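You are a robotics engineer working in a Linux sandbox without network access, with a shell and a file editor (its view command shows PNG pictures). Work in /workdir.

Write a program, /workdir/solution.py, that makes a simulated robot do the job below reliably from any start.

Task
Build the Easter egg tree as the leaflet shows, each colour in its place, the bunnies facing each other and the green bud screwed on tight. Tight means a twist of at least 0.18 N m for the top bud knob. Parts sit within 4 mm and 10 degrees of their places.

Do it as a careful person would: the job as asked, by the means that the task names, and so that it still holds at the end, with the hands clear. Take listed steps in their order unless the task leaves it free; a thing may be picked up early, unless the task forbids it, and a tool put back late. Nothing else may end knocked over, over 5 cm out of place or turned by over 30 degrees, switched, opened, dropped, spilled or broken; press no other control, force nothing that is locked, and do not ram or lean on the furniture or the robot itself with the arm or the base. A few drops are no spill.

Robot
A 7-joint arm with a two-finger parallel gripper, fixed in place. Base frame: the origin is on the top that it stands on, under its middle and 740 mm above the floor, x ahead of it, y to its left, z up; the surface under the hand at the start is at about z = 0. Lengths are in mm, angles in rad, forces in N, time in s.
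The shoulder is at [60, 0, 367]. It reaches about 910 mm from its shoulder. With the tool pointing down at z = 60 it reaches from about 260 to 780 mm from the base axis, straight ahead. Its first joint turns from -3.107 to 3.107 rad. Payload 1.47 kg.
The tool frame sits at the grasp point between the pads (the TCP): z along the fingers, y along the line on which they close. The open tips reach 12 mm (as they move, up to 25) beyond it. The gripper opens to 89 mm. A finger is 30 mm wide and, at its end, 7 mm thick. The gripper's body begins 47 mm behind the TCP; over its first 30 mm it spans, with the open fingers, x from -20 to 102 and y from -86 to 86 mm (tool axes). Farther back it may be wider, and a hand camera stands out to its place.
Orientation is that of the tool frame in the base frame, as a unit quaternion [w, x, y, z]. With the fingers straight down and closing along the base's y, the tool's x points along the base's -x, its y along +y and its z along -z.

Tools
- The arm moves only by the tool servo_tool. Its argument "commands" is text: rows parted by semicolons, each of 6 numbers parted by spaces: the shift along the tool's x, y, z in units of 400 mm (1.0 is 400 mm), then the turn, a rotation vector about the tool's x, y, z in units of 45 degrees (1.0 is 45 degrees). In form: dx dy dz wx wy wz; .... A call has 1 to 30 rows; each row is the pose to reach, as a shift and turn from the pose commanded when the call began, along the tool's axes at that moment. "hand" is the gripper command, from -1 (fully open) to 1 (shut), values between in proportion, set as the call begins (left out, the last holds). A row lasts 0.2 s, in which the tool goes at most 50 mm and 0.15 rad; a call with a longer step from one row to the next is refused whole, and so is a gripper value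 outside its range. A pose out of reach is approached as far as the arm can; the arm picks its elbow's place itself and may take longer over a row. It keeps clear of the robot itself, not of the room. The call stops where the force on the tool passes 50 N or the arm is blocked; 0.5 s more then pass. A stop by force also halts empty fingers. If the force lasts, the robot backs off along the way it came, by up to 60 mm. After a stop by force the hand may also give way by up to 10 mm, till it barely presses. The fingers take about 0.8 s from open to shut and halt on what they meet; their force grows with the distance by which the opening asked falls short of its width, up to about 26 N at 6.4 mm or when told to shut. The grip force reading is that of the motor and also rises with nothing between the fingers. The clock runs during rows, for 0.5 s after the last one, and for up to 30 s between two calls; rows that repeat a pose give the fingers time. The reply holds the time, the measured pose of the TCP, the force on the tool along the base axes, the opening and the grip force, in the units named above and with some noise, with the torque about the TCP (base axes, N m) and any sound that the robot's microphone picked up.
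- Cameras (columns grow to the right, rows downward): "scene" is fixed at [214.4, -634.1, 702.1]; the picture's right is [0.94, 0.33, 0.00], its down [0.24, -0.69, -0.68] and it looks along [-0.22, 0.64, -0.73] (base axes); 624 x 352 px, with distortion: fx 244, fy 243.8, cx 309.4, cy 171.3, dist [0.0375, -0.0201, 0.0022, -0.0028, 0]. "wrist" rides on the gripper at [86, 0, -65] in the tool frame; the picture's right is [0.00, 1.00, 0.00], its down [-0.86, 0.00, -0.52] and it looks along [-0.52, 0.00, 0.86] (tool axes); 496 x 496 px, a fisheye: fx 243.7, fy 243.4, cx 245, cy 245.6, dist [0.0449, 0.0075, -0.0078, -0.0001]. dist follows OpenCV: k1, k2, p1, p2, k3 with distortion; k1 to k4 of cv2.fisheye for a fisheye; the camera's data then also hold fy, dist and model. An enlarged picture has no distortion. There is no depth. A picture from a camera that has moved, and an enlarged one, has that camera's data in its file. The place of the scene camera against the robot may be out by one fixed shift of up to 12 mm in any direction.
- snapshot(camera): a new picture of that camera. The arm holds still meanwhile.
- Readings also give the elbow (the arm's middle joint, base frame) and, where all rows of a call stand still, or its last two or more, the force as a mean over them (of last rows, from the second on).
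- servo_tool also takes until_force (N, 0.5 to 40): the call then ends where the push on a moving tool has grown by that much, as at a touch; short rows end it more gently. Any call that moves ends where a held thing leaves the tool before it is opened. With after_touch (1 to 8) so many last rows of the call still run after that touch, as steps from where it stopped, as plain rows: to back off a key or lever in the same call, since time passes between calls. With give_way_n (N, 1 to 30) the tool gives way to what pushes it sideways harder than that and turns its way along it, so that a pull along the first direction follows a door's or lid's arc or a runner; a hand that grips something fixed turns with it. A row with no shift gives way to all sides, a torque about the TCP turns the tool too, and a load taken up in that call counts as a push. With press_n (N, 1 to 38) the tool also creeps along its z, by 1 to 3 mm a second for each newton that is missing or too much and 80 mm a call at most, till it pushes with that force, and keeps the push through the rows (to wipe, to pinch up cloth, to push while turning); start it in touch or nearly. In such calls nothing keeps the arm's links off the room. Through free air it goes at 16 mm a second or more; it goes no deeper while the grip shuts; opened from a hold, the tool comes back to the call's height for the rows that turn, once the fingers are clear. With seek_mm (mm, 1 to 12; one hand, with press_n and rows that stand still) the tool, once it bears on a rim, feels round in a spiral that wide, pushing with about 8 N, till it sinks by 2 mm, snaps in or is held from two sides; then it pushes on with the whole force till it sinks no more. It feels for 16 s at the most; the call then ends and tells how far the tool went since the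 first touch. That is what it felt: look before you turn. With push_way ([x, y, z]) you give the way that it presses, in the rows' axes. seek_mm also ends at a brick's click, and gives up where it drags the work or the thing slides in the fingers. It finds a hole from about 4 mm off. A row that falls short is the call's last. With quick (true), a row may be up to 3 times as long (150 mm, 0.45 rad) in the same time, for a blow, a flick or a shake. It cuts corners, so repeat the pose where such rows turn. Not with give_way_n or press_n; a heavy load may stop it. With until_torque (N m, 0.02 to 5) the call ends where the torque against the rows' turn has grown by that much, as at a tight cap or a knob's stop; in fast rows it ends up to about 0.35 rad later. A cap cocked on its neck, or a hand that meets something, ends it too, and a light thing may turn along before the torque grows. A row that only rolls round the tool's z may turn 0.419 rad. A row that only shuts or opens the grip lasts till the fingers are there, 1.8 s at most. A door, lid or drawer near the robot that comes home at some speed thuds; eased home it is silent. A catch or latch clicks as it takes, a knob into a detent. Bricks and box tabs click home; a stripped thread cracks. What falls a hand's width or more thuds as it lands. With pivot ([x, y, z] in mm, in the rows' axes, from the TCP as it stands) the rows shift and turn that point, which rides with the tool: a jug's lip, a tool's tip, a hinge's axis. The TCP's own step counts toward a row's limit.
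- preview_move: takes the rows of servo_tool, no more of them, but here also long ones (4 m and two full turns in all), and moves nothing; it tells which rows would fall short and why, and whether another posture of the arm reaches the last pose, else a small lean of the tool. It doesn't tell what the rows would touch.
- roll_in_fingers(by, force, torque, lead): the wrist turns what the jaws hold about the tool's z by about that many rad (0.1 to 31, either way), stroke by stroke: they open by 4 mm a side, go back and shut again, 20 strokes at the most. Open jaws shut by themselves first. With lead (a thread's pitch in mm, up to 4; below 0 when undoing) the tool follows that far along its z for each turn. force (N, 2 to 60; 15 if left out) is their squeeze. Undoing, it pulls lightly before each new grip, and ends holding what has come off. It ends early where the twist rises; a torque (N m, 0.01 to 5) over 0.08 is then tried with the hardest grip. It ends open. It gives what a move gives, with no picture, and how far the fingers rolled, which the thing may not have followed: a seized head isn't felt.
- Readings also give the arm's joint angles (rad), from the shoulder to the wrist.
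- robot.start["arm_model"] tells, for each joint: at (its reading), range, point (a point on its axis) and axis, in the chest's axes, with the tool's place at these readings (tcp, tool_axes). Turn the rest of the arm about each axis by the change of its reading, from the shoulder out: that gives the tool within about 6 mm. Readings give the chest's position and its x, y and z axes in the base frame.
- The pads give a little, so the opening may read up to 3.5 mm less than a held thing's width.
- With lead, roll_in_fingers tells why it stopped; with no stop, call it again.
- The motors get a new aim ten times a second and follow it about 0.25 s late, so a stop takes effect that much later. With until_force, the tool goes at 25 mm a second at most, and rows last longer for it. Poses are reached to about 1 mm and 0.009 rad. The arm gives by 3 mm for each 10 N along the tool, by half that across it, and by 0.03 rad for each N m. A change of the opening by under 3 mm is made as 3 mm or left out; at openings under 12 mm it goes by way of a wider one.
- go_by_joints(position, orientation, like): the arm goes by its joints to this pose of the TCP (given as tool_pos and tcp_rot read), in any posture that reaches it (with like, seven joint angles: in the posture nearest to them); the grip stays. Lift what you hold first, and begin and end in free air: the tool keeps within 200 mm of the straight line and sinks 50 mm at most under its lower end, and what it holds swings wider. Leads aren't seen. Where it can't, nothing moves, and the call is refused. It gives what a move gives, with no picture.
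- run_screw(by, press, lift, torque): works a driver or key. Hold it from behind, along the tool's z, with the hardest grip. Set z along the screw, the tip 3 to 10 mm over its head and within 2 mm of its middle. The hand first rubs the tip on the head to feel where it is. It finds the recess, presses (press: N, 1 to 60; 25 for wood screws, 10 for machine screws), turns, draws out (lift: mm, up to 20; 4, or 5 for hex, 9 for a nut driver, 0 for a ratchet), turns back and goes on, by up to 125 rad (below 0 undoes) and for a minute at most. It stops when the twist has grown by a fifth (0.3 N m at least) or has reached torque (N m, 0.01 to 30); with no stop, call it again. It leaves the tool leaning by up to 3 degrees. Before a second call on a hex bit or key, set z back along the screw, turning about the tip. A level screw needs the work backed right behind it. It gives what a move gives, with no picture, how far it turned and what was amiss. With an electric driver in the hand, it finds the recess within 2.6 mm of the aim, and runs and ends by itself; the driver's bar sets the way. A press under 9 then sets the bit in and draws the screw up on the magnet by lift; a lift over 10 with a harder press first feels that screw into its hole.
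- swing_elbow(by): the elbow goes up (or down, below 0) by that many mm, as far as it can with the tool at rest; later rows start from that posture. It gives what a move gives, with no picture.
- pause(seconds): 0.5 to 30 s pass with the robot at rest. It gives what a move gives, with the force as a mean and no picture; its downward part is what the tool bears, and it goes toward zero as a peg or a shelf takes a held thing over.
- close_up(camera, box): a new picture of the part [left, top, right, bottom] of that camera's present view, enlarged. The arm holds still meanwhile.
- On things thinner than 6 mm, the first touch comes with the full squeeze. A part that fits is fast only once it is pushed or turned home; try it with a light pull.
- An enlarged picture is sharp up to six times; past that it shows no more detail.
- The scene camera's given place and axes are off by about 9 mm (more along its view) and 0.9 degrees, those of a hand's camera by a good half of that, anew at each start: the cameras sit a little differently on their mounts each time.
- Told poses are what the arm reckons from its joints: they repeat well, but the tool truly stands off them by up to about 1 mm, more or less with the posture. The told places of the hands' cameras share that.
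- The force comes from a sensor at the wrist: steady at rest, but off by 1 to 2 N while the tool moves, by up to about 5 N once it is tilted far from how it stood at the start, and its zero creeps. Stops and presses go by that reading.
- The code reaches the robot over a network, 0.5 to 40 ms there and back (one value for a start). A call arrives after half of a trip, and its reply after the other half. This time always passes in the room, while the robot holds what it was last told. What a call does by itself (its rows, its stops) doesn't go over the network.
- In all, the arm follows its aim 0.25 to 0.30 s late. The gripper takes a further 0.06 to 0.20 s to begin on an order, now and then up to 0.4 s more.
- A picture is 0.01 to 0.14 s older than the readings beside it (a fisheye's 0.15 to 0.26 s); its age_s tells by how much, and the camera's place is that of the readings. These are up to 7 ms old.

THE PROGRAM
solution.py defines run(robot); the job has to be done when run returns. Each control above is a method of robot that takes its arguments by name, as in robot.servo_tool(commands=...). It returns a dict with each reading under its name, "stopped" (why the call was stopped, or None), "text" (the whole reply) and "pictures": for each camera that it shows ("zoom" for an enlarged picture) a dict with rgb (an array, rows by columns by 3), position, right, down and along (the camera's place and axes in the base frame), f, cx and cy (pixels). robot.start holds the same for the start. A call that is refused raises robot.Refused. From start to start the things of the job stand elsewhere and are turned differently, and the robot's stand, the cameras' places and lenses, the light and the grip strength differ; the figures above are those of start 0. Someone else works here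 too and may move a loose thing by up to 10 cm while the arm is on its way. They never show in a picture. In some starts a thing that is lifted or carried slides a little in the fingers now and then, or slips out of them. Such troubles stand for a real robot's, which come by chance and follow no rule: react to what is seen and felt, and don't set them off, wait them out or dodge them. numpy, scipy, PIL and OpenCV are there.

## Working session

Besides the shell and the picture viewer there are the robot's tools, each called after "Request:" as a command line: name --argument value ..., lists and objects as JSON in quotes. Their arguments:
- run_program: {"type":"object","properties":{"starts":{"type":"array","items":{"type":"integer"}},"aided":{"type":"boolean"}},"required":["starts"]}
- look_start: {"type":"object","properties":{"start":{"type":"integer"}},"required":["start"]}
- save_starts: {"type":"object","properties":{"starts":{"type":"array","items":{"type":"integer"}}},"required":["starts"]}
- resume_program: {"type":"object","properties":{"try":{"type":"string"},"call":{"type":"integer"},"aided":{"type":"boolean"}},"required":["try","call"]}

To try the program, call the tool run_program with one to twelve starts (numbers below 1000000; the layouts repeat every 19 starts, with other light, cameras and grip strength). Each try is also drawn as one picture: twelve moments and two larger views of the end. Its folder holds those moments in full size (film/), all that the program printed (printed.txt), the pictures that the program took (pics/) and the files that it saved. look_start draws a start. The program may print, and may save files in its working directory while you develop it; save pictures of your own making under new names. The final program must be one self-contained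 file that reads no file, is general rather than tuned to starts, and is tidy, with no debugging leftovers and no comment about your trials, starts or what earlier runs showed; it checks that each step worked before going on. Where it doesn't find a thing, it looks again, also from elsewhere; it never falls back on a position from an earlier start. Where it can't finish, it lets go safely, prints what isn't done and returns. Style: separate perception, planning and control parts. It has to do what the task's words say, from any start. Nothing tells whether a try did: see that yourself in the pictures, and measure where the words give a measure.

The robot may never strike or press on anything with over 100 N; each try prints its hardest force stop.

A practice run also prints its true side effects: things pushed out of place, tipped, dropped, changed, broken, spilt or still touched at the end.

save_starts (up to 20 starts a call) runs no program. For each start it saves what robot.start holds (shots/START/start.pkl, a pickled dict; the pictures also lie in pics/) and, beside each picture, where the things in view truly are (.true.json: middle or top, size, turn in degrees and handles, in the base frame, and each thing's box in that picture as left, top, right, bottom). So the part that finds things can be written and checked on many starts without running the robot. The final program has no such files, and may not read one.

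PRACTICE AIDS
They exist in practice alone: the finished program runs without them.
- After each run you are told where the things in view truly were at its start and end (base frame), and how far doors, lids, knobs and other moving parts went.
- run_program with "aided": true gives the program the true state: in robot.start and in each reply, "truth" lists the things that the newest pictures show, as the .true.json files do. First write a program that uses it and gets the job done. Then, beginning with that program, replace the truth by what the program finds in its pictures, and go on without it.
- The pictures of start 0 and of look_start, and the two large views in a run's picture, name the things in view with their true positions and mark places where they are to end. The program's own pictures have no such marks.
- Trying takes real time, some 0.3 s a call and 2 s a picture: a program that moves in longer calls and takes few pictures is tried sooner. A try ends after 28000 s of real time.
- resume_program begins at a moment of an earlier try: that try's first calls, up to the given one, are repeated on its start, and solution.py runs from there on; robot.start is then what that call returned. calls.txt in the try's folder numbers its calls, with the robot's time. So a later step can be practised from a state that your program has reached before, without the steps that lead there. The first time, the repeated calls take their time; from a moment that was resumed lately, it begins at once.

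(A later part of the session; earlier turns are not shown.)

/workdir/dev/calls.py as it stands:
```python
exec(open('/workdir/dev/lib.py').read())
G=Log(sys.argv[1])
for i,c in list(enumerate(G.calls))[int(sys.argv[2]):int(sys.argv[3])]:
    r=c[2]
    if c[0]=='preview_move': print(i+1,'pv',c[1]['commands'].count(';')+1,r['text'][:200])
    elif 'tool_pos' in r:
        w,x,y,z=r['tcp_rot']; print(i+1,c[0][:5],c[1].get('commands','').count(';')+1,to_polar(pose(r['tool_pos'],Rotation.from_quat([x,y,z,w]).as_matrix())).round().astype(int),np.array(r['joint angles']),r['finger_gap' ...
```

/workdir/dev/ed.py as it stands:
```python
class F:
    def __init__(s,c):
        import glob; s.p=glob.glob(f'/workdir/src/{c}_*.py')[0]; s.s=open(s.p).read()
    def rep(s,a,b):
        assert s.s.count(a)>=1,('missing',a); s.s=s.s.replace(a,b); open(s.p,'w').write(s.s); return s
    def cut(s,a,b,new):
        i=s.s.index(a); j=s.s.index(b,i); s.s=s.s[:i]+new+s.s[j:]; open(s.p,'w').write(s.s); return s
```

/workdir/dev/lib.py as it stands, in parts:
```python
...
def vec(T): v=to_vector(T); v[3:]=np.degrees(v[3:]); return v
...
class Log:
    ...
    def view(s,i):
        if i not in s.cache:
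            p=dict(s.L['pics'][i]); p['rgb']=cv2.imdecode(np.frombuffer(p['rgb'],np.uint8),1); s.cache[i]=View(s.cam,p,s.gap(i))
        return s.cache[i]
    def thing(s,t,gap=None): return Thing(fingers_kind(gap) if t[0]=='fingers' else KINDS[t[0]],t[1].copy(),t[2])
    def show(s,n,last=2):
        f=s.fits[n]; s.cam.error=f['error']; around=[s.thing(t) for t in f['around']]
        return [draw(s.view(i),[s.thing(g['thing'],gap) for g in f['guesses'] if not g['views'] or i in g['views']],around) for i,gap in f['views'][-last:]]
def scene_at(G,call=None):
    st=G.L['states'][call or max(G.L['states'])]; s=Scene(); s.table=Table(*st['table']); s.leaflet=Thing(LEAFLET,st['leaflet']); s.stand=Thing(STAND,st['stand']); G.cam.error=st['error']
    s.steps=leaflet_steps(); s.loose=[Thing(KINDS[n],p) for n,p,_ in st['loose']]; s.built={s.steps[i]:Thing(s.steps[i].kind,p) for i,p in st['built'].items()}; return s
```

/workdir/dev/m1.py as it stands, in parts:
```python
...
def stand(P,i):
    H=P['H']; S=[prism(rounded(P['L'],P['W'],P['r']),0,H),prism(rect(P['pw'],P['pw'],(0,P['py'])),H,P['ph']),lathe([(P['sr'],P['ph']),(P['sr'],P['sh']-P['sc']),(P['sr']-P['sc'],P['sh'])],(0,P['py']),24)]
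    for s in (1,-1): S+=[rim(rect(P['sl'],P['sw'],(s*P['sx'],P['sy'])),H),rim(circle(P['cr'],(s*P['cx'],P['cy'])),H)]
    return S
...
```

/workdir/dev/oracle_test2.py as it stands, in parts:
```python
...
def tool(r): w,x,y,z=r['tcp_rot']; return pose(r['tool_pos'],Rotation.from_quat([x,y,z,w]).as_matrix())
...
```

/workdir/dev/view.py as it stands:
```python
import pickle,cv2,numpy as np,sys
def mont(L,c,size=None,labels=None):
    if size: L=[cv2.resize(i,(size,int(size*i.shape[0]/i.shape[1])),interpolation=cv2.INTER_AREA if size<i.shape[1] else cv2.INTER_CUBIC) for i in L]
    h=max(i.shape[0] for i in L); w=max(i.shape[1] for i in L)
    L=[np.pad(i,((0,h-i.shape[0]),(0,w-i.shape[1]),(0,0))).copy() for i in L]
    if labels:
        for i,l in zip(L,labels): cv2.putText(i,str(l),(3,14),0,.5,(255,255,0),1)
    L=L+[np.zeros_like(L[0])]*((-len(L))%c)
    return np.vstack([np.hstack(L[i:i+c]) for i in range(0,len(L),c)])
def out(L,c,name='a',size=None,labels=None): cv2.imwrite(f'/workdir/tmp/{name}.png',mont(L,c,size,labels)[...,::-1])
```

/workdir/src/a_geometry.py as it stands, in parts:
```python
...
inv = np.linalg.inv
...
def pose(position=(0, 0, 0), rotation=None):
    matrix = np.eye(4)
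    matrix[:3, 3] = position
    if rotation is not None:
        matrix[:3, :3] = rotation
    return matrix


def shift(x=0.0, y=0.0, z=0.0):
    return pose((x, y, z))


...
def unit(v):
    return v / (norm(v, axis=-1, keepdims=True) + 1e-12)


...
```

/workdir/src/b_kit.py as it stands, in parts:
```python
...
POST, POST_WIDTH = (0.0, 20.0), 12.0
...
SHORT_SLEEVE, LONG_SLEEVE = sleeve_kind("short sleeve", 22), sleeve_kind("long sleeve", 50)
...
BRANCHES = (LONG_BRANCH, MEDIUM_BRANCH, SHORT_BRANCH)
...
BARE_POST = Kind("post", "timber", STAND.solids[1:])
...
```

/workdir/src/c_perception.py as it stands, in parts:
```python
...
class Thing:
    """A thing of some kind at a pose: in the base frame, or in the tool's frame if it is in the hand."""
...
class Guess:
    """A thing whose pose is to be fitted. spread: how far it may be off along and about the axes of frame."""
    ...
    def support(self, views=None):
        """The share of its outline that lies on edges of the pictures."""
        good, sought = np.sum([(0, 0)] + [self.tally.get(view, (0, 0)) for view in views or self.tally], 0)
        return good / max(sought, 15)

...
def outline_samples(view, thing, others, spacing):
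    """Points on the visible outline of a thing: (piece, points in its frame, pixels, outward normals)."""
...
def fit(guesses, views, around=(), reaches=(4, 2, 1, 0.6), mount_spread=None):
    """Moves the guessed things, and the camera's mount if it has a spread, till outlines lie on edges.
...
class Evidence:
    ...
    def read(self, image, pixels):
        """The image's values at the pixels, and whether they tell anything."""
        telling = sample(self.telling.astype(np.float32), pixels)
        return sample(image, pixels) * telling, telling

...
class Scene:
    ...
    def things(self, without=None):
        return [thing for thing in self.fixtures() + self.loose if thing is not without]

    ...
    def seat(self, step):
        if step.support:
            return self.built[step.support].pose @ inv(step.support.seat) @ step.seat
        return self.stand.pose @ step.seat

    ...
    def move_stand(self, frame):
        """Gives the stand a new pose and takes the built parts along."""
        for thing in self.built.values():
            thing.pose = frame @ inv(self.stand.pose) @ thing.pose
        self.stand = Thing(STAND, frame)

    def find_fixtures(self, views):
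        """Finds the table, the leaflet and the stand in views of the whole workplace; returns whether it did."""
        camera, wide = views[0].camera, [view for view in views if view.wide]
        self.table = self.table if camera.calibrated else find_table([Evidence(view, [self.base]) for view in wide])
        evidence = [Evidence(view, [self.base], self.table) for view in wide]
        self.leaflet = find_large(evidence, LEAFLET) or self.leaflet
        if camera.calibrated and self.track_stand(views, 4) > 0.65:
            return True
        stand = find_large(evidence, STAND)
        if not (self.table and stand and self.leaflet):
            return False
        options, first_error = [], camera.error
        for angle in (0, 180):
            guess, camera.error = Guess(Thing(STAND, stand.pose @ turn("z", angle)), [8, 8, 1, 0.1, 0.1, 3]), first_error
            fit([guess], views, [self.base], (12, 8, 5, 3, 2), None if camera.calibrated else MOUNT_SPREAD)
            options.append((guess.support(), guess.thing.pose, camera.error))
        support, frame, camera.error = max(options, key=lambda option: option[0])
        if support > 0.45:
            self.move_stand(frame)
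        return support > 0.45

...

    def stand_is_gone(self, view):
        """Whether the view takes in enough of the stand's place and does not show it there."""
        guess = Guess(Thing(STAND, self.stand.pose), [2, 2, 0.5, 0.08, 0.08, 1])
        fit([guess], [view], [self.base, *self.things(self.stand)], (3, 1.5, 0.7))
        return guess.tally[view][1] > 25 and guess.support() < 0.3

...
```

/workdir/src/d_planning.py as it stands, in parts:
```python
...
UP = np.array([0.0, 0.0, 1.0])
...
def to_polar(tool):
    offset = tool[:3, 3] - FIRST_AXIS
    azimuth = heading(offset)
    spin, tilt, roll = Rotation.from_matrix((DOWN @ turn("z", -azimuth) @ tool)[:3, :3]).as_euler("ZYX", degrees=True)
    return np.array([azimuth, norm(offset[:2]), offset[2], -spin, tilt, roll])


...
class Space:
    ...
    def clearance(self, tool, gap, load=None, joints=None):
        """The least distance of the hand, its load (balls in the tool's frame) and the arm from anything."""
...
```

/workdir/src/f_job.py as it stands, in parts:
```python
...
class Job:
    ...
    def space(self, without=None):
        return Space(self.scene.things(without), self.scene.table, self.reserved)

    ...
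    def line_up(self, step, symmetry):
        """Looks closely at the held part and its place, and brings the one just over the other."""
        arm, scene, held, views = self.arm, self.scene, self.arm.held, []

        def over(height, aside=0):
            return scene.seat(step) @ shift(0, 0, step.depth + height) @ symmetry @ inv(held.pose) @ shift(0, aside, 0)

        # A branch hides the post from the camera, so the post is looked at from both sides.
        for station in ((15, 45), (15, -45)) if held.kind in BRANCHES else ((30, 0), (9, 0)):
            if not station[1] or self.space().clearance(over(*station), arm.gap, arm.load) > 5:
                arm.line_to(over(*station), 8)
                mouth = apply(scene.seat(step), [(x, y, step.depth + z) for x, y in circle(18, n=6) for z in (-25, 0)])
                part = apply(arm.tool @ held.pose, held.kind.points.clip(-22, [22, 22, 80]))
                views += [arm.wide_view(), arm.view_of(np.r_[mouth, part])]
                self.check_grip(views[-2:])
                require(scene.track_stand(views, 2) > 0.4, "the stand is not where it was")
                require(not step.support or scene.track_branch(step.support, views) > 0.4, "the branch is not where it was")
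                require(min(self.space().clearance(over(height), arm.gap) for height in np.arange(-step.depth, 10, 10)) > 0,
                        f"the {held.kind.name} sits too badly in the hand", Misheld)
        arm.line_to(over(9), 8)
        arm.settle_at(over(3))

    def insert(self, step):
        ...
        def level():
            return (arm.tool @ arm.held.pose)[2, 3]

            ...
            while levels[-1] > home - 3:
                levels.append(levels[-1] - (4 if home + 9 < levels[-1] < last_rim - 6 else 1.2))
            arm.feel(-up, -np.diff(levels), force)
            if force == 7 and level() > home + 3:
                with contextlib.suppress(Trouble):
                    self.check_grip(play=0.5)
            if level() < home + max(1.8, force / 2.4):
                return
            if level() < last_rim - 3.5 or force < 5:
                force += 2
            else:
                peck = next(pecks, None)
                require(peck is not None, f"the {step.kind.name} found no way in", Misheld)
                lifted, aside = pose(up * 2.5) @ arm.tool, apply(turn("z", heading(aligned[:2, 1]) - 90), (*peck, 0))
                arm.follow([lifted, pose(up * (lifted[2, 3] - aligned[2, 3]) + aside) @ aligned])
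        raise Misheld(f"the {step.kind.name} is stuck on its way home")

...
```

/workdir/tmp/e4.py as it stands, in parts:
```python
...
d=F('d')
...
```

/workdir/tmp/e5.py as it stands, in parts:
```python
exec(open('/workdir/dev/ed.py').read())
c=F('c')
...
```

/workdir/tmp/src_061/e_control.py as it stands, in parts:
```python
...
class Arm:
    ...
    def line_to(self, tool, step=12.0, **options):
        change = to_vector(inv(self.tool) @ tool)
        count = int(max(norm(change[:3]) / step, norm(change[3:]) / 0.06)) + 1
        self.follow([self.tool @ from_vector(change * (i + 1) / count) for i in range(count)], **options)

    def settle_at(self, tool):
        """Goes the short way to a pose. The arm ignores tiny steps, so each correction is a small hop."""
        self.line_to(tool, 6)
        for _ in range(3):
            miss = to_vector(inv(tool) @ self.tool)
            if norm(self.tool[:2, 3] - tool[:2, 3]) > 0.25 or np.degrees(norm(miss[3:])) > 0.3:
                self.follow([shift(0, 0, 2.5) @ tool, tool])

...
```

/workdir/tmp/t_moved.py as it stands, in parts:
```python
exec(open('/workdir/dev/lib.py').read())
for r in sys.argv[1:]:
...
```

View /workdir/tmp/a.png

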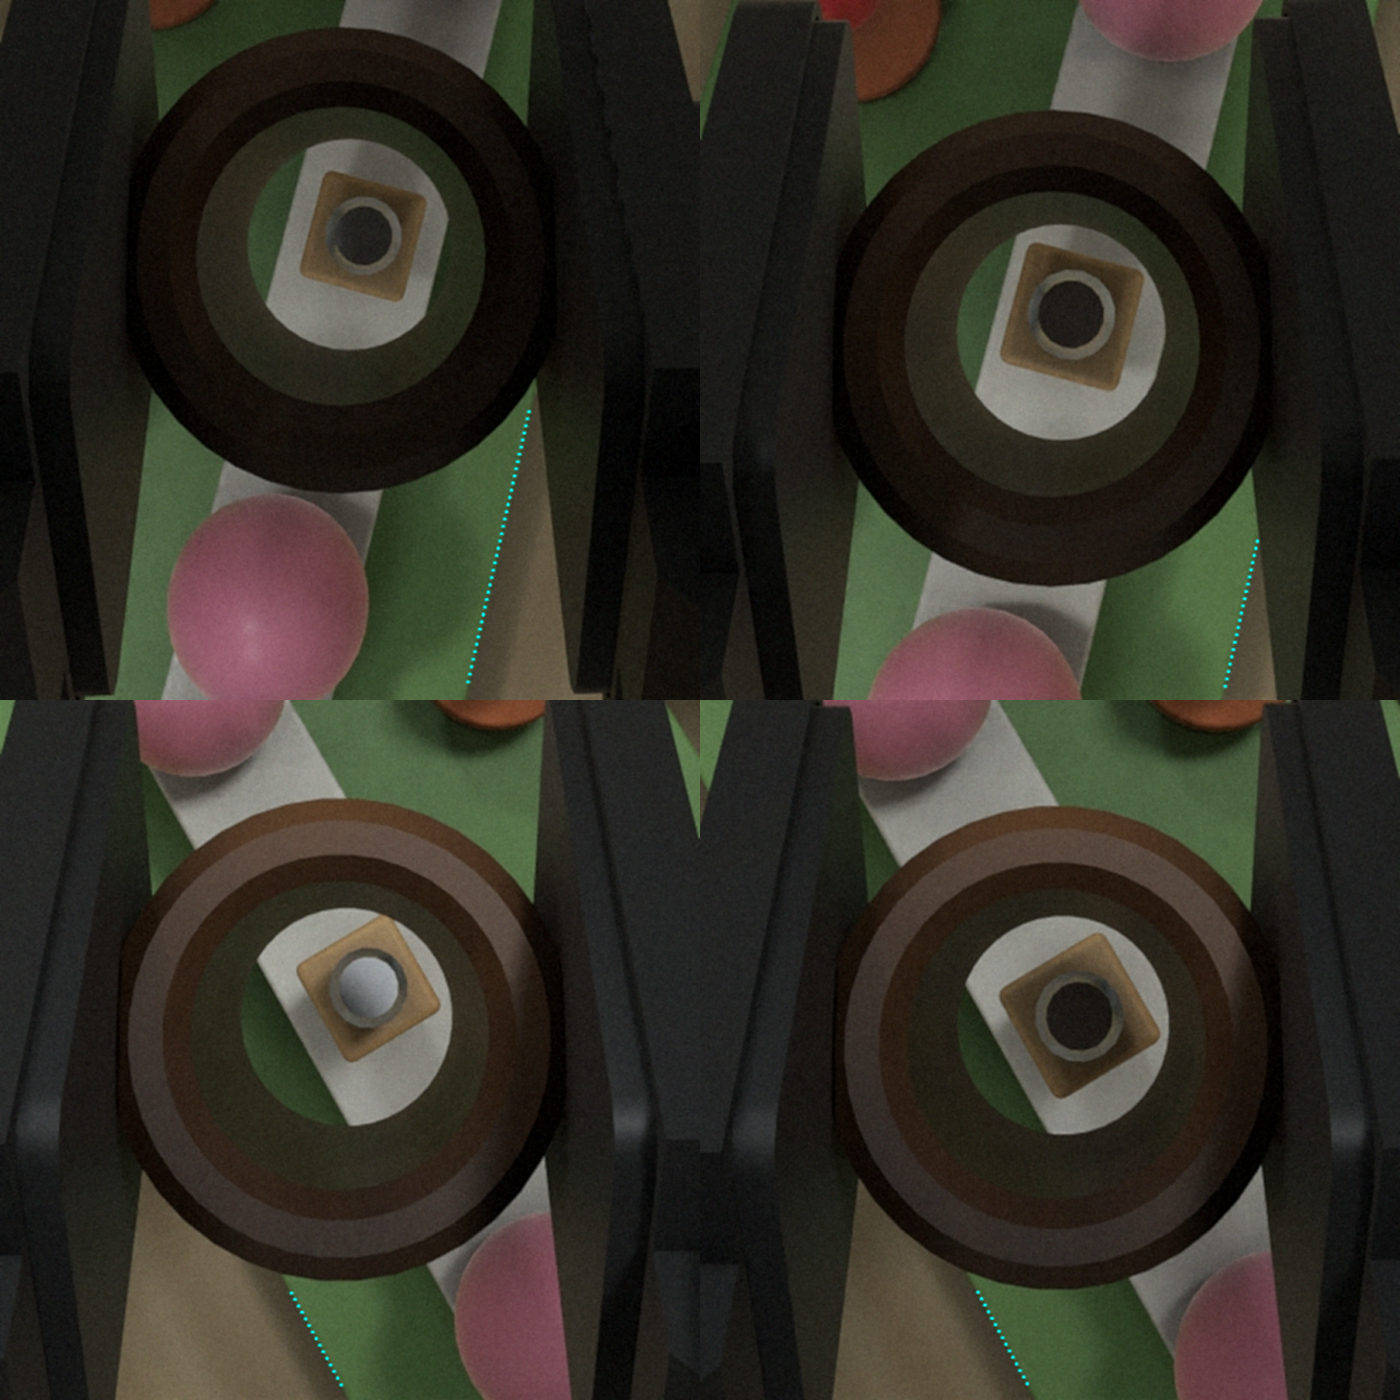

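```bash
cd /workdir; cat > tmp/t_post.py <<'E'
exec(open('/workdir/dev/lib.py').read())
import re
for r in sys.argv[1:]:
    G=Log(r); notes=G.L['notes']; print(r)
    for n,f in enumerate(G.fits):
        if f['who']!='track_stand' or len(f['views'])!=4: continue
        held=[t for t in f['around'] if t[2]]
        if not held or not any(w in held[0][0] for w in('sleeve','branch','bud')): continue
        G.cam.error=f['error']; vs=[G.view(i) for i,_ in f['views']]
        st=G.thing(f['guesses'][0]['thing']); around=[G.thing(t) for t in f['around']]
        g=Guess(Thing(BARE_POST,st.pose.copy()),[1.5,1.5,.3,.01,.01,.5],st.pose@shift(*POST,180)); fit([g],vs[1::2],around,(2,1.2,.6))
        feels=[]
        for l in notes:
            c=int(l[1:l.index(']')])
            if c>f['call']:
                if 'feel' in l: w=l.split(); feels.append(w[2]+':'+re.findall(r'([\d.]+) *\]',l)[1])
                if 'home' in l or 'TROUBLE' in l: break
        print('  ',n,held[0][0],'tilt %d'%to_polar(vs[-1].tool)[4],vec(inv(g.frame)@g.thing.pose@inv(g.first)@g.frame)[:3],[tuple(map(int,t)) for t in g.tally.values()],' '.join(feels))
E
python3 tmp/t_post.py 065_start136 065_start137 065_start138 065_start139 065_start140 065_start153 065_start154
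```

```text
065_start136
   132 short sleeve tilt 62 [0.16 0.01 0.02] [(33, 33), (34, 34)] 3:188.5 5:183.8 7:49.8
   144 long branch tilt -24 [ 0.09  0.13 -0.02] [(63, 65), (54, 57)] 3:178.2 5:152.3 7:75.8
   244 long sleeve tilt 55 [ 0. -0. -0.] [(0, 0), (0, 0)] 3:106.4
   256 medium branch tilt -12 [-0.   -0.46 -0.25] [(60, 63), (58, 59)] 3:134.5
   312 long sleeve tilt -11 [ 0.17 -0.54 -0.38] [(40, 44), (40, 41)] 3:160.7
   324 short branch tilt -12 [ 0.14  0.05 -0.05] [(37, 38), (37, 40)] 3:196.8
   342 bud tilt -1 [ 0.05 -0.01 -0.01] [(12, 15), (4, 4)] 3:221.1
065_start137
   180 short sleeve tilt 63 [-0.1  -0.04 -0.08] [(53, 53), (44, 45)] 3:67.5 5:50.8
   192 long branch tilt -24 [0.26 0.07 0.01] [(62, 66), (61, 67)] 3:204.5 5:204.4 7:72.8
   292 long sleeve tilt 45 [-0.  0.  0.] [(0, 0), (0, 0)] 3:227.6 5:227.4 7:227. 9:204.3 11:202.2
   364 long sleeve tilt 45 [ 0.  0. -0.] [(0, 0), (0, 0)] 3:227.9 5:227.8 5:228.6 5:227.4 7:226.6 9:202.6 11:171.8
   439 long sleeve tilt 45 [0. 0. 0.] [(0, 0), (0, 0)] 3:227.3 5:108.7
   449 medium branch tilt -11 [0.01 0.03 0.03] [(60, 62), (60, 66)] 3:204.2 5:203.9 7:203.3 9:132.6
   507 long sleeve tilt 0 [-0.17 -0.58 -0.08] [(37, 41), (28, 28)] 3:193.4 5:159.3
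   519 short branch tilt -11 [0.   0.02 0.01] [(35, 39), (36, 39)] 3:194.5
   537 bud tilt -1 [ 0.64 -0.01 -0.11] [(10, 14), (5, 5)] 3:222.6 5:218.8
065_start138
   141 short sleeve tilt 63 [ 0.06 -0.01 -0.01] [(39, 39), (37, 37)] 3:48.9
   153 long branch tilt -24 [ 0.23  0.05 -0.09] [(65, 68), (52, 56)] 3:74.2
   253 long sleeve tilt 44 [0. 0. 0.] [(0, 0), (0, 0)] 3:225.8 5:178. 7:162.1 9:151.7 11:107.
   267 medium branch tilt -5 [-0.05 -0.34 -0.11] [(38, 38), (22, 22)] 3:205.2 5:134.5
   323 long sleeve tilt -24 [ 0.05 -0.09 -0.02] [(43, 47), (47, 50)] 3:165.3
   335 short branch tilt -14 [ 0.23  0.03 -0.13] [(34, 37), (38, 40)] 3:198.9
   353 bud tilt 0 [ 0.21 -0.01 -0.08] [(15, 15), (4, 4)] 3:224.7 5:224.8 5:220.4
065_start139
   138 short sleeve tilt 63 [ 0.01  0.01 -0.04] [(44, 44), (44, 44)] 3:52.4 5:50.4
   223 long branch tilt -24 [ 0.25 -0.03 -0.1 ] [(63, 68), (61, 67)] 3:77.8
   323 long sleeve tilt 44 [-0.  0.  0.] [(0, 0), (0, 0)] 3:112.9 5:107.3
   335 medium branch tilt -12 [-0.08 -0.25 -0.14] [(61, 62), (61, 64)] 3:204.6 5:134.4
   391 long sleeve tilt 0 [ 0.07 -0.63 -0.34] [(45, 46), (31, 31)] 3:218.5 5:179.3 7:161.1
   403 short branch tilt -12 [ 0.26  0.01 -0.13] [(37, 39), (37, 39)] 3:206.7 5:196.9
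   421 bud tilt -1 [-0.1   0.   -0.01] [(14, 14), (4, 4)] 3:224.4 5:220.1
065_start140
   235 short sleeve tilt 63 [ 0.06 -0.04  0.01] [(36, 36), (34, 34)] 3:49.5
   319 long branch tilt -24 [ 0.11 -0.   -0.04] [(51, 54), (62, 66)] 3:207.3 5:74.2
   419 long sleeve tilt 44 [ 0. -0. -0.] [(0, 0), (0, 0)] 3:125.9 5:107.5
   431 medium branch tilt 0 [ 0.05 -0.36 -0.07] [(14, 14), (27, 28)] 3:132.6
   487 long sleeve tilt 0 [-0.09 -0.4  -0.23] [(38, 40), (30, 30)] 3:203.8 5:199.1 7:197.9 9:196.7 11:159.8
   501 short branch tilt 12 [0.14 0.13 0.03] [(4, 4), (14, 14)] 3:205.4 5:196.8
   525 bud tilt 0 [ 0.19 -0.02 -0.06] [(12, 15), (5, 5)] 3:225.2 5:220.8
065_start153
   218 short sleeve tilt 63 [ 0.14  0.11 -0.07] [(29, 29), (36, 36)] 3:53. 5:50.4
   230 long branch tilt -24 [-0.3   0.08  0.11] [(53, 58), (53, 61)] 3:208.9 5:187.6 7:142.2 9:75.
   332 long sleeve tilt 54 [ 0. -0.  0.] [(0, 0), (0, 0)] 3:193.1 5:105.9
   344 medium branch tilt -12 [-0.03  0.1   0.07] [(53, 55), (54, 56)] 3:141.2 5:134.5
   400 long sleeve tilt -14 [ 0.02 -0.55 -0.35] [(42, 44), (42, 43)] 3:187.9 5:186.6 7:181. 9:160.4
   414 short branch tilt -12 [0.19 0.2  0.01] [(38, 40), (38, 41)] 3:204.6 5:196.
   432 bud tilt 0 [ 0.04  0.01 -0.03] [(13, 14), (5, 5)] 3:220.7
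065_start154
   226 short sleeve tilt 62 [ 0.05 -0.03 -0.04] [(35, 35), (35, 35)] 3:48.9
   238 long branch tilt -24 [-0.1  -0.17 -0.05] [(58, 61), (52, 57)] 3:205.6 5:204.7 7:72.9
   338 long sleeve tilt 45 [0. 0. 0.] [(0, 0), (0, 0)] 3:227.5 5:227.4 7:196.2 9:107.9
   350 medium branch tilt 0 [ 0.01 -0.65  0.  ] [(17, 18), (15, 15)] 3:202.2 5:202. 7:131.1
   406 long sleeve tilt -11 [-0.6  0.  -0.3] [(44, 47), (42, 43)] 3:218.2 5:218. 7:160.
   418 short branch tilt 12 [-0.03  0.03 -0.1 ] [(13, 14), (4, 4)] 3:203.2 5:195.2
   436 bud tilt 0 [ 0.06 -0.09 -0.05] [(11, 15), (6, 6)] 3:223.5 5:223.4 5:219.2
```

```bash
cd /workdir; python3 - <<'E'
exec(open('/workdir/dev/lib.py').read())
for r,n in (('065_start137',292),('065_start136',244),('065_start154',338),('065_start153',332)):
    G=Log(r); f=G.fits[n]; G.cam.error=f['error']; v=G.view(f['views'][-2][0]); st=G.thing(f['guesses'][0]['thing']); around=[G.thing(t) for t in f['around']]
    t0=v.tool.copy(); res=[]
    for a in (35,45,50,55,60,-45,-50,-55):
        v.tool=shift(0,0,6)@t0@shift(0,a,0)
        res.append((a,sum(len(s[1]) for s in outline_samples(v,Thing(BARE_POST,st.pose),around+v.hand[:1],1.5))))
    print(r,res)
E
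```

```text
065_start137 [(35, 0), (45, 0), (50, 0), (55, 2), (60, 4), (-45, 0), (-50, 0), (-55, 2)]
065_start136 [(35, 0), (45, 0), (50, 0), (55, 0), (60, 0), (-45, 0), (-50, 0), (-55, 0)]
065_start154 [(35, 0), (45, 2), (50, 17), (55, 21), (60, 23), (-45, 0), (-50, 1), (-55, 15)]
065_start153 [(35, 1), (45, 0), (50, 0), (55, 1), (60, 1), (-45, 0), (-50, 0), (-55, 0)]
```

```bash
cd /workdir; python3 - <<'E'
exec(open('/workdir/dev/lib.py').read())
for r,n in (('065_start137',292),('065_start136',244),('065_start154',338),('065_start153',332),('065_start140',487)):
    G=Log(r); f=G.fits[n]; G.cam.error=f['error']; v=G.view(f['views'][-2][0]); st=G.thing(f['guesses'][0]['thing']); around=[G.thing(t) for t in f['around']]
    t0=v.tool.copy(); res=[]; fw=unit(np.cross(t0[:3,1],UP))
    for a in (-45,-35,-25,25,35,45):
        v.tool=pose(fw*a+UP*6)@t0
        res.append((a,sum(len(s[1]) for s in outline_samples(v,Thing(BARE_POST,st.pose),around+v.hand[:1],1.5))))
    print(r,'%d'%to_polar(t0)[4],'fw.x_tool %.2f'%(fw@t0[:3,0]),res)
E
```

```text
065_start137 45 fw.x_tool -0.69 [(-45, 51), (-35, 45), (-25, 33), (25, 37), (35, 47), (45, 55)]
065_start136 55 fw.x_tool -0.57 [(-45, 63), (-35, 57), (-25, 51), (25, 0), (35, 36), (45, 45)]
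065_start154 45 fw.x_tool -0.71 [(-45, 51), (-35, 36), (-25, 10), (25, 44), (35, 47), (45, 50)]
065_start153 54 fw.x_tool -0.58 [(-45, 54), (-35, 50), (-25, 50), (25, 5), (35, 36), (45, 46)]
065_start140 0 fw.x_tool -1.00 [(-45, 5), (-35, 15), (-25, 24), (25, 67), (35, 62), (45, 59)]
```

```bash
cd /workdir; python3 - <<'E'
exec(open('/workdir/dev/ed.py').read())
F('f').cut('''        def over(height, aside=0):''','''                arm.line_to(over(*station), 8)''','''        def over(height, aside=0, back=0):
            tool = scene.seat(step) @ shift(0, 0, step.depth + height) @ symmetry @ inv(held.pose)
            return pose(aside * tool[:3, 1] + back * np.cross(tool[:3, 1], UP)) @ tool

        # A branch or a long sleeve hides the post from the camera, so the post is looked at past it.
        first = (15, 0, 42) if held.kind is LONG_SLEEVE else (30, 0, 0)
        for station in ((15, 45, 0), (15, -45, 0)) if held.kind in BRANCHES else (first, (9, 0, 0)):
            if not any(station[1:]) or self.space().clearance(over(*station), arm.gap, arm.load) > 5:
''').rep('''        arm.line_to(over(9), 8)
        arm.settle_at(over(3))''','''        if step.on_post and views:
            scene.track_post(views[1::2])
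        arm.line_to(over(9), 8)
        arm.settle_at(over(3))''').rep('''            if level() < last_rim - 3.5 or force < 5:
                force += 2
''','''            if level() < last_rim - 3.5 or force < 5:
                force += 2 if force < 11 or level() > levels[0] - 3 else 0
''')
F('c').rep('''    def stand_is_gone(self, view):''','''    def track_post(self, views):
        """Shifts the stand so that its post fits close views best: the rest of it is too far off to be seen as truly."""
        guess = Guess(Thing(BARE_POST, self.stand.pose), [1.5, 1.5, 0.3, 0.01, 0.01, 0.1], self.stand.pose @ shift(*POST))
        fit([guess], views, [self.base, *self.things(self.stand)], (2.5, 1.2, 0.6))
        if guess.support() > 0.7:
            self.move_stand(guess.thing.pose)

    def stand_is_gone(self, view):''')
E
python3 dev/calls.py 065_start139 320 332 | cut -c1-140; sed -n '/^\[3[1-3][0-9]\]/p' runs/065_start139/notes.txt | cut -c1-130; sed -n '/^\[4[7-8][0-9]\]/p' runs/065_start140/notes.txt | cut -c1-130;  sed -n '/^\[3[2-3][0-9]\]/p' runs/065_start153/notes.txt | cut -c1-130; sed -n '/^\[\(19\|2[0-6]\)[0-9]\]/p' runs/065_start140/notes.txt | cut -c1-130 | head -50
```

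```text
321 servo 22 [ 39 344  94 -42 -25   0] [-0.05  0.4   0.58  2.38  0.02  0.79  0.57] 40.9 [2.0, 0.4, 0.0] 
324 servo 5 [ 39 342  81 -42 -26   0] [-0.04  0.44  0.56  2.38  0.    0.76  0.58] 40.9 [2.2, 0.5, -0.4] 
325 servo 4 [ 39 342  82 -42 -25   0] [-0.04  0.43  0.57  2.39  0.01  0.76  0.57] 40.9 [1.9, 0.6, -0.5] 
326 servo 4 [ 39 341  81 -42 -25   0] [-0.04  0.43  0.56  2.39  0.    0.75  0.58] 40.9 [2.0, 0.6, -0.4] 
327 servo 4 [ 39 342  81 -42 -25   0] [-0.04  0.43  0.56  2.39  0.    0.75  0.58] 40.9 [1.9, 0.5, -0.6] 
328 servo 13 [ 40 338  40 -43 -25   0] [ 0.02  0.56  0.5   2.38 -0.06  0.64  0.6 ] 40.9 [2.0, 0.7, 0.4] stopped in row 11: the force on the 
329 servo 3 [ 40 337  40 -42 -25   0] [ 0.02  0.56  0.5   2.38 -0.05  0.64  0.6 ] 40.9 [2.4, 1.0, -0.2] 
330 servo 14 [ 39 345  94 -42 -25   0] [-0.04  0.4   0.57  2.38  0.03  0.79  0.56] 40.9 [1.9, 0.6, -0.8] 
331 pv 2 every row is in reach
332 servo 10 [ 39 345 289 -42 -25   0] [-0.11 -0.1   0.62  2.23  0.28  1.39  0.44] 40.9 [2.0, 0.4, -0.7] 
[311] swing_elbow None [403.7  25.6 379.7]  
[312] go_by_joints None [462.4 247.2 424.1]  
[313] go_by_joints None [502.4 345.1 512.5]  
[314] go_by_joints None [560.8 257.2 547. ]  
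[315] go_by_joints None [539.5  77.9 471.3]  
[316] go_by_joints None [403.5  25.8 380.1]  
[318] plan long branch  c3.9 hold (40, 0, 7.5) [ 40 338  30 -43 -25] [ 14 264  75  63 -25] 
[323]  #141 locate long branch [-0.9 -0.3 -0.2 -0.   0.2 -0. ] s0.96 
[330] TROUBLE in take a move was stopped: stopped in row 11: the force on the tool changed by as much as was asked; the commanded 
[471] plan long branch  c3.6 hold (40, 0, 7.5) [ 49 442  29 -54 -25] [ 29 343  75  65 -25] 
[477]  #238 locate long branch [-0.5 -0.1  0.3 -0.   0.1  0. ] s0.94 
[481]  #239 locate long branch [ 0.   0.  -0.3 -0.   0.   0. ] s0.37 !
[483] TROUBLE in take the long branch has moved
[321] PUT DOWN short sleeve
[325] plan short sleeve  c12.8 hold (0, 0, 15) [-46 433  27 106  63] [-31 273  49 127  63] !
[329] swing_elbow None [ 347.7 -332.5   89.2]  
[331]  #134 locate short sleeve [ 1.4  0.8 -0.4 -0.   0.  -0. ] s0.97 
[337]  #135 locate short sleeve [-0.1 -0.  -0.3 -0.  -0.  -0. ] s0.58 !
[339] TROUBLE in take the short sleeve has moved
[190]  #109 locate white bunny [ 0.1  0.4 -0.1 -0.   0.   0.3] s0.89 
[196]  #110 locate white bunny [ 0.2  0.  -0.  -0.   0.  -0.1] s0.88 
[199]  #111 attempt white bunny [ 0.2  0.   0.2 -0.1 -0.  -0. ] s0.83 
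[199]  #112 attempt white bunny [-0.6  0.   1.9 -0.1  7.2 -0.3] s0.87 
[199] SLID white bunny 2.3 mm 7.2 deg s0.83
[199] taken gap 14.3 
[203]  #113 stand_is_gone stand [-0.9  0.6 -0.6  0.   0.1  0.1] s0.88 
[208]  #114 attempt white bunny [-0. -0. -0.  0.  0.  0.] s0.84 
[208]  #115 attempt white bunny [ 0.3 -0.1 -0.3  0.2 -0.4  0.1] s0.83 
[208]  #116 track_stand stand [ 0.  -0.3 -0.3  0.   0.   0.2] s0.99 
[211]  #117 attempt white bunny [ 0. -0. -0. -0.  0.  0.] s0.91 
[211]  #118 attempt white bunny [ 0.  -0.1 -0.1  0.   0.8  0. ] s0.90 
[211]  #119 track_stand stand [ 0.2  0.1 -0.1  0.   0.   0. ] s0.99 
[217] feel 3 True [303.8 214.9  69. ] [-1.1, 0.6, 0.1] 
[218] feel 5 True [303.7 214.9  69. ] [-1.1, 0.3, 0.3] 
[220] feel 5 True [304.3 214.4  68.9] [-1.0, 0.5, 0.3] 
[222] feel 5 True [304.3 214.2  69.2] [-1.1, 0.1, 0.0] 
[224] feel 5 True [304.3 214.4  69. ] [-1.2, 0.3, 0.3] 
[226] feel 5 True [303.8 215.6  68.9] [-1.0, 0.1, 0.4] 
[228] feel 5 True [303.4 215.5  70.8] [0.3, 0.7, -1.3] 
[230] feel 5 True [303.5 214.   69.2] [-0.5, 0.3, 0.1] 
[232] feel 5 True [303.6 212.6  69.1] [-0.4, 0.6, 0.2] 
[234] feel 5 True [304.5 213.1  69.3] [-1.1, 0.6, 0.5] 
[236] feel 5 True [305.  214.4  71.4] [-1.2, 0.4, 0.0] 
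[238] feel 5 True [305.7 215.   71.2] [-1.0, 0.4, -0.1] 
[240] feel 5 True [304.8 216.2  68.9] [-0.9, 0.0, 0.3] 
[242] feel 5 True [303.6 217.   68.8] [-0.7, 0.2, 0.4] 
[244] feel 5 True [303.4 215.6  68.7] [-0.5, -0.2, 0.8] 
[246] feel 5 True [302.3 215.3  71.5] [0.6, 0.3, 0.7] 
[248] feel 5 True [301.8 214.1  71.9] [-0.6, 0.5, 0.1] 
[250] feel 5 True [302.3 212.7  72. ] [-0.4, 0.7, 0.3] 
[252] feel 5 True [304.2 211.7  69.5] [-0.9, 0.4, 0.4] 
[254] feel 5 True [303.5 216.9  68.7] [-0.6, 0.1, 0.4] 
[256] feel 5 True [304.6 211.5  69.3] [-1.0, 0.5, 0.4] 
[258] feel 5 True [304.  217.6  68.6] [-0.4, 0.2, 0.5] 
[258] TROUBLE in insert the white bunny found no way in
[264]  #120 attempt white bunny [ 0. -0.  0.  0. -0. -0.] s0.86 
[264]  #121 attempt white bunny [ 0.1  0.  -0.2  0.1 -3.4  0. ] s0.92 
[264] SLID white bunny 0.4 mm 3.4 deg s0.88
[267] feel 2.5 True [ 177.7 -322.    48.5] [0.5, -0.5, 0.4] 
[269] PUT DOWN white bunny
```

```bash
cd /workdir; python3 - <<'E'
exec(open('/workdir/dev/lib.py').read())
ims=[]
G=Log('065_start140'); ims+=G.show(239,2)+G.show(110,1)+G.show(111,1)+G.show(112,1)+G.show(117,1)+G.show(121,1)
G=Log('065_start153'); ims+=G.show(134,1)+G.show(135,1)
G=Log('065_start139'); ims+=G.show(141,2)
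i=[k for k,p in enumerate(G.L['pics']) if p['call']>330]
S0=scene_at(G,[k for k in sorted(G.L['states']) if k<330][-1]); S1=scene_at(G,389)
for S in (S0,S1): print([(t.kind.name,vec(t.pose)[[0,1,5]]) for t in S.loose if t.kind in BRANCHES])
out(ims,4,'a',390)
E
```

```text
[('long branch', array([279.68, 218.98,  -2.61])), ('medium branch', array([216.09, 287.41,   4.76])), ('short branch', array([199.4 , 401.34,  12.21]))]
[('long branch', array([194.62, 192.15,  -2.32])), ('medium branch', array([215.86, 287.53,   4.78])), ('short branch', array([199.26, 401.58,  12.27]))]
```

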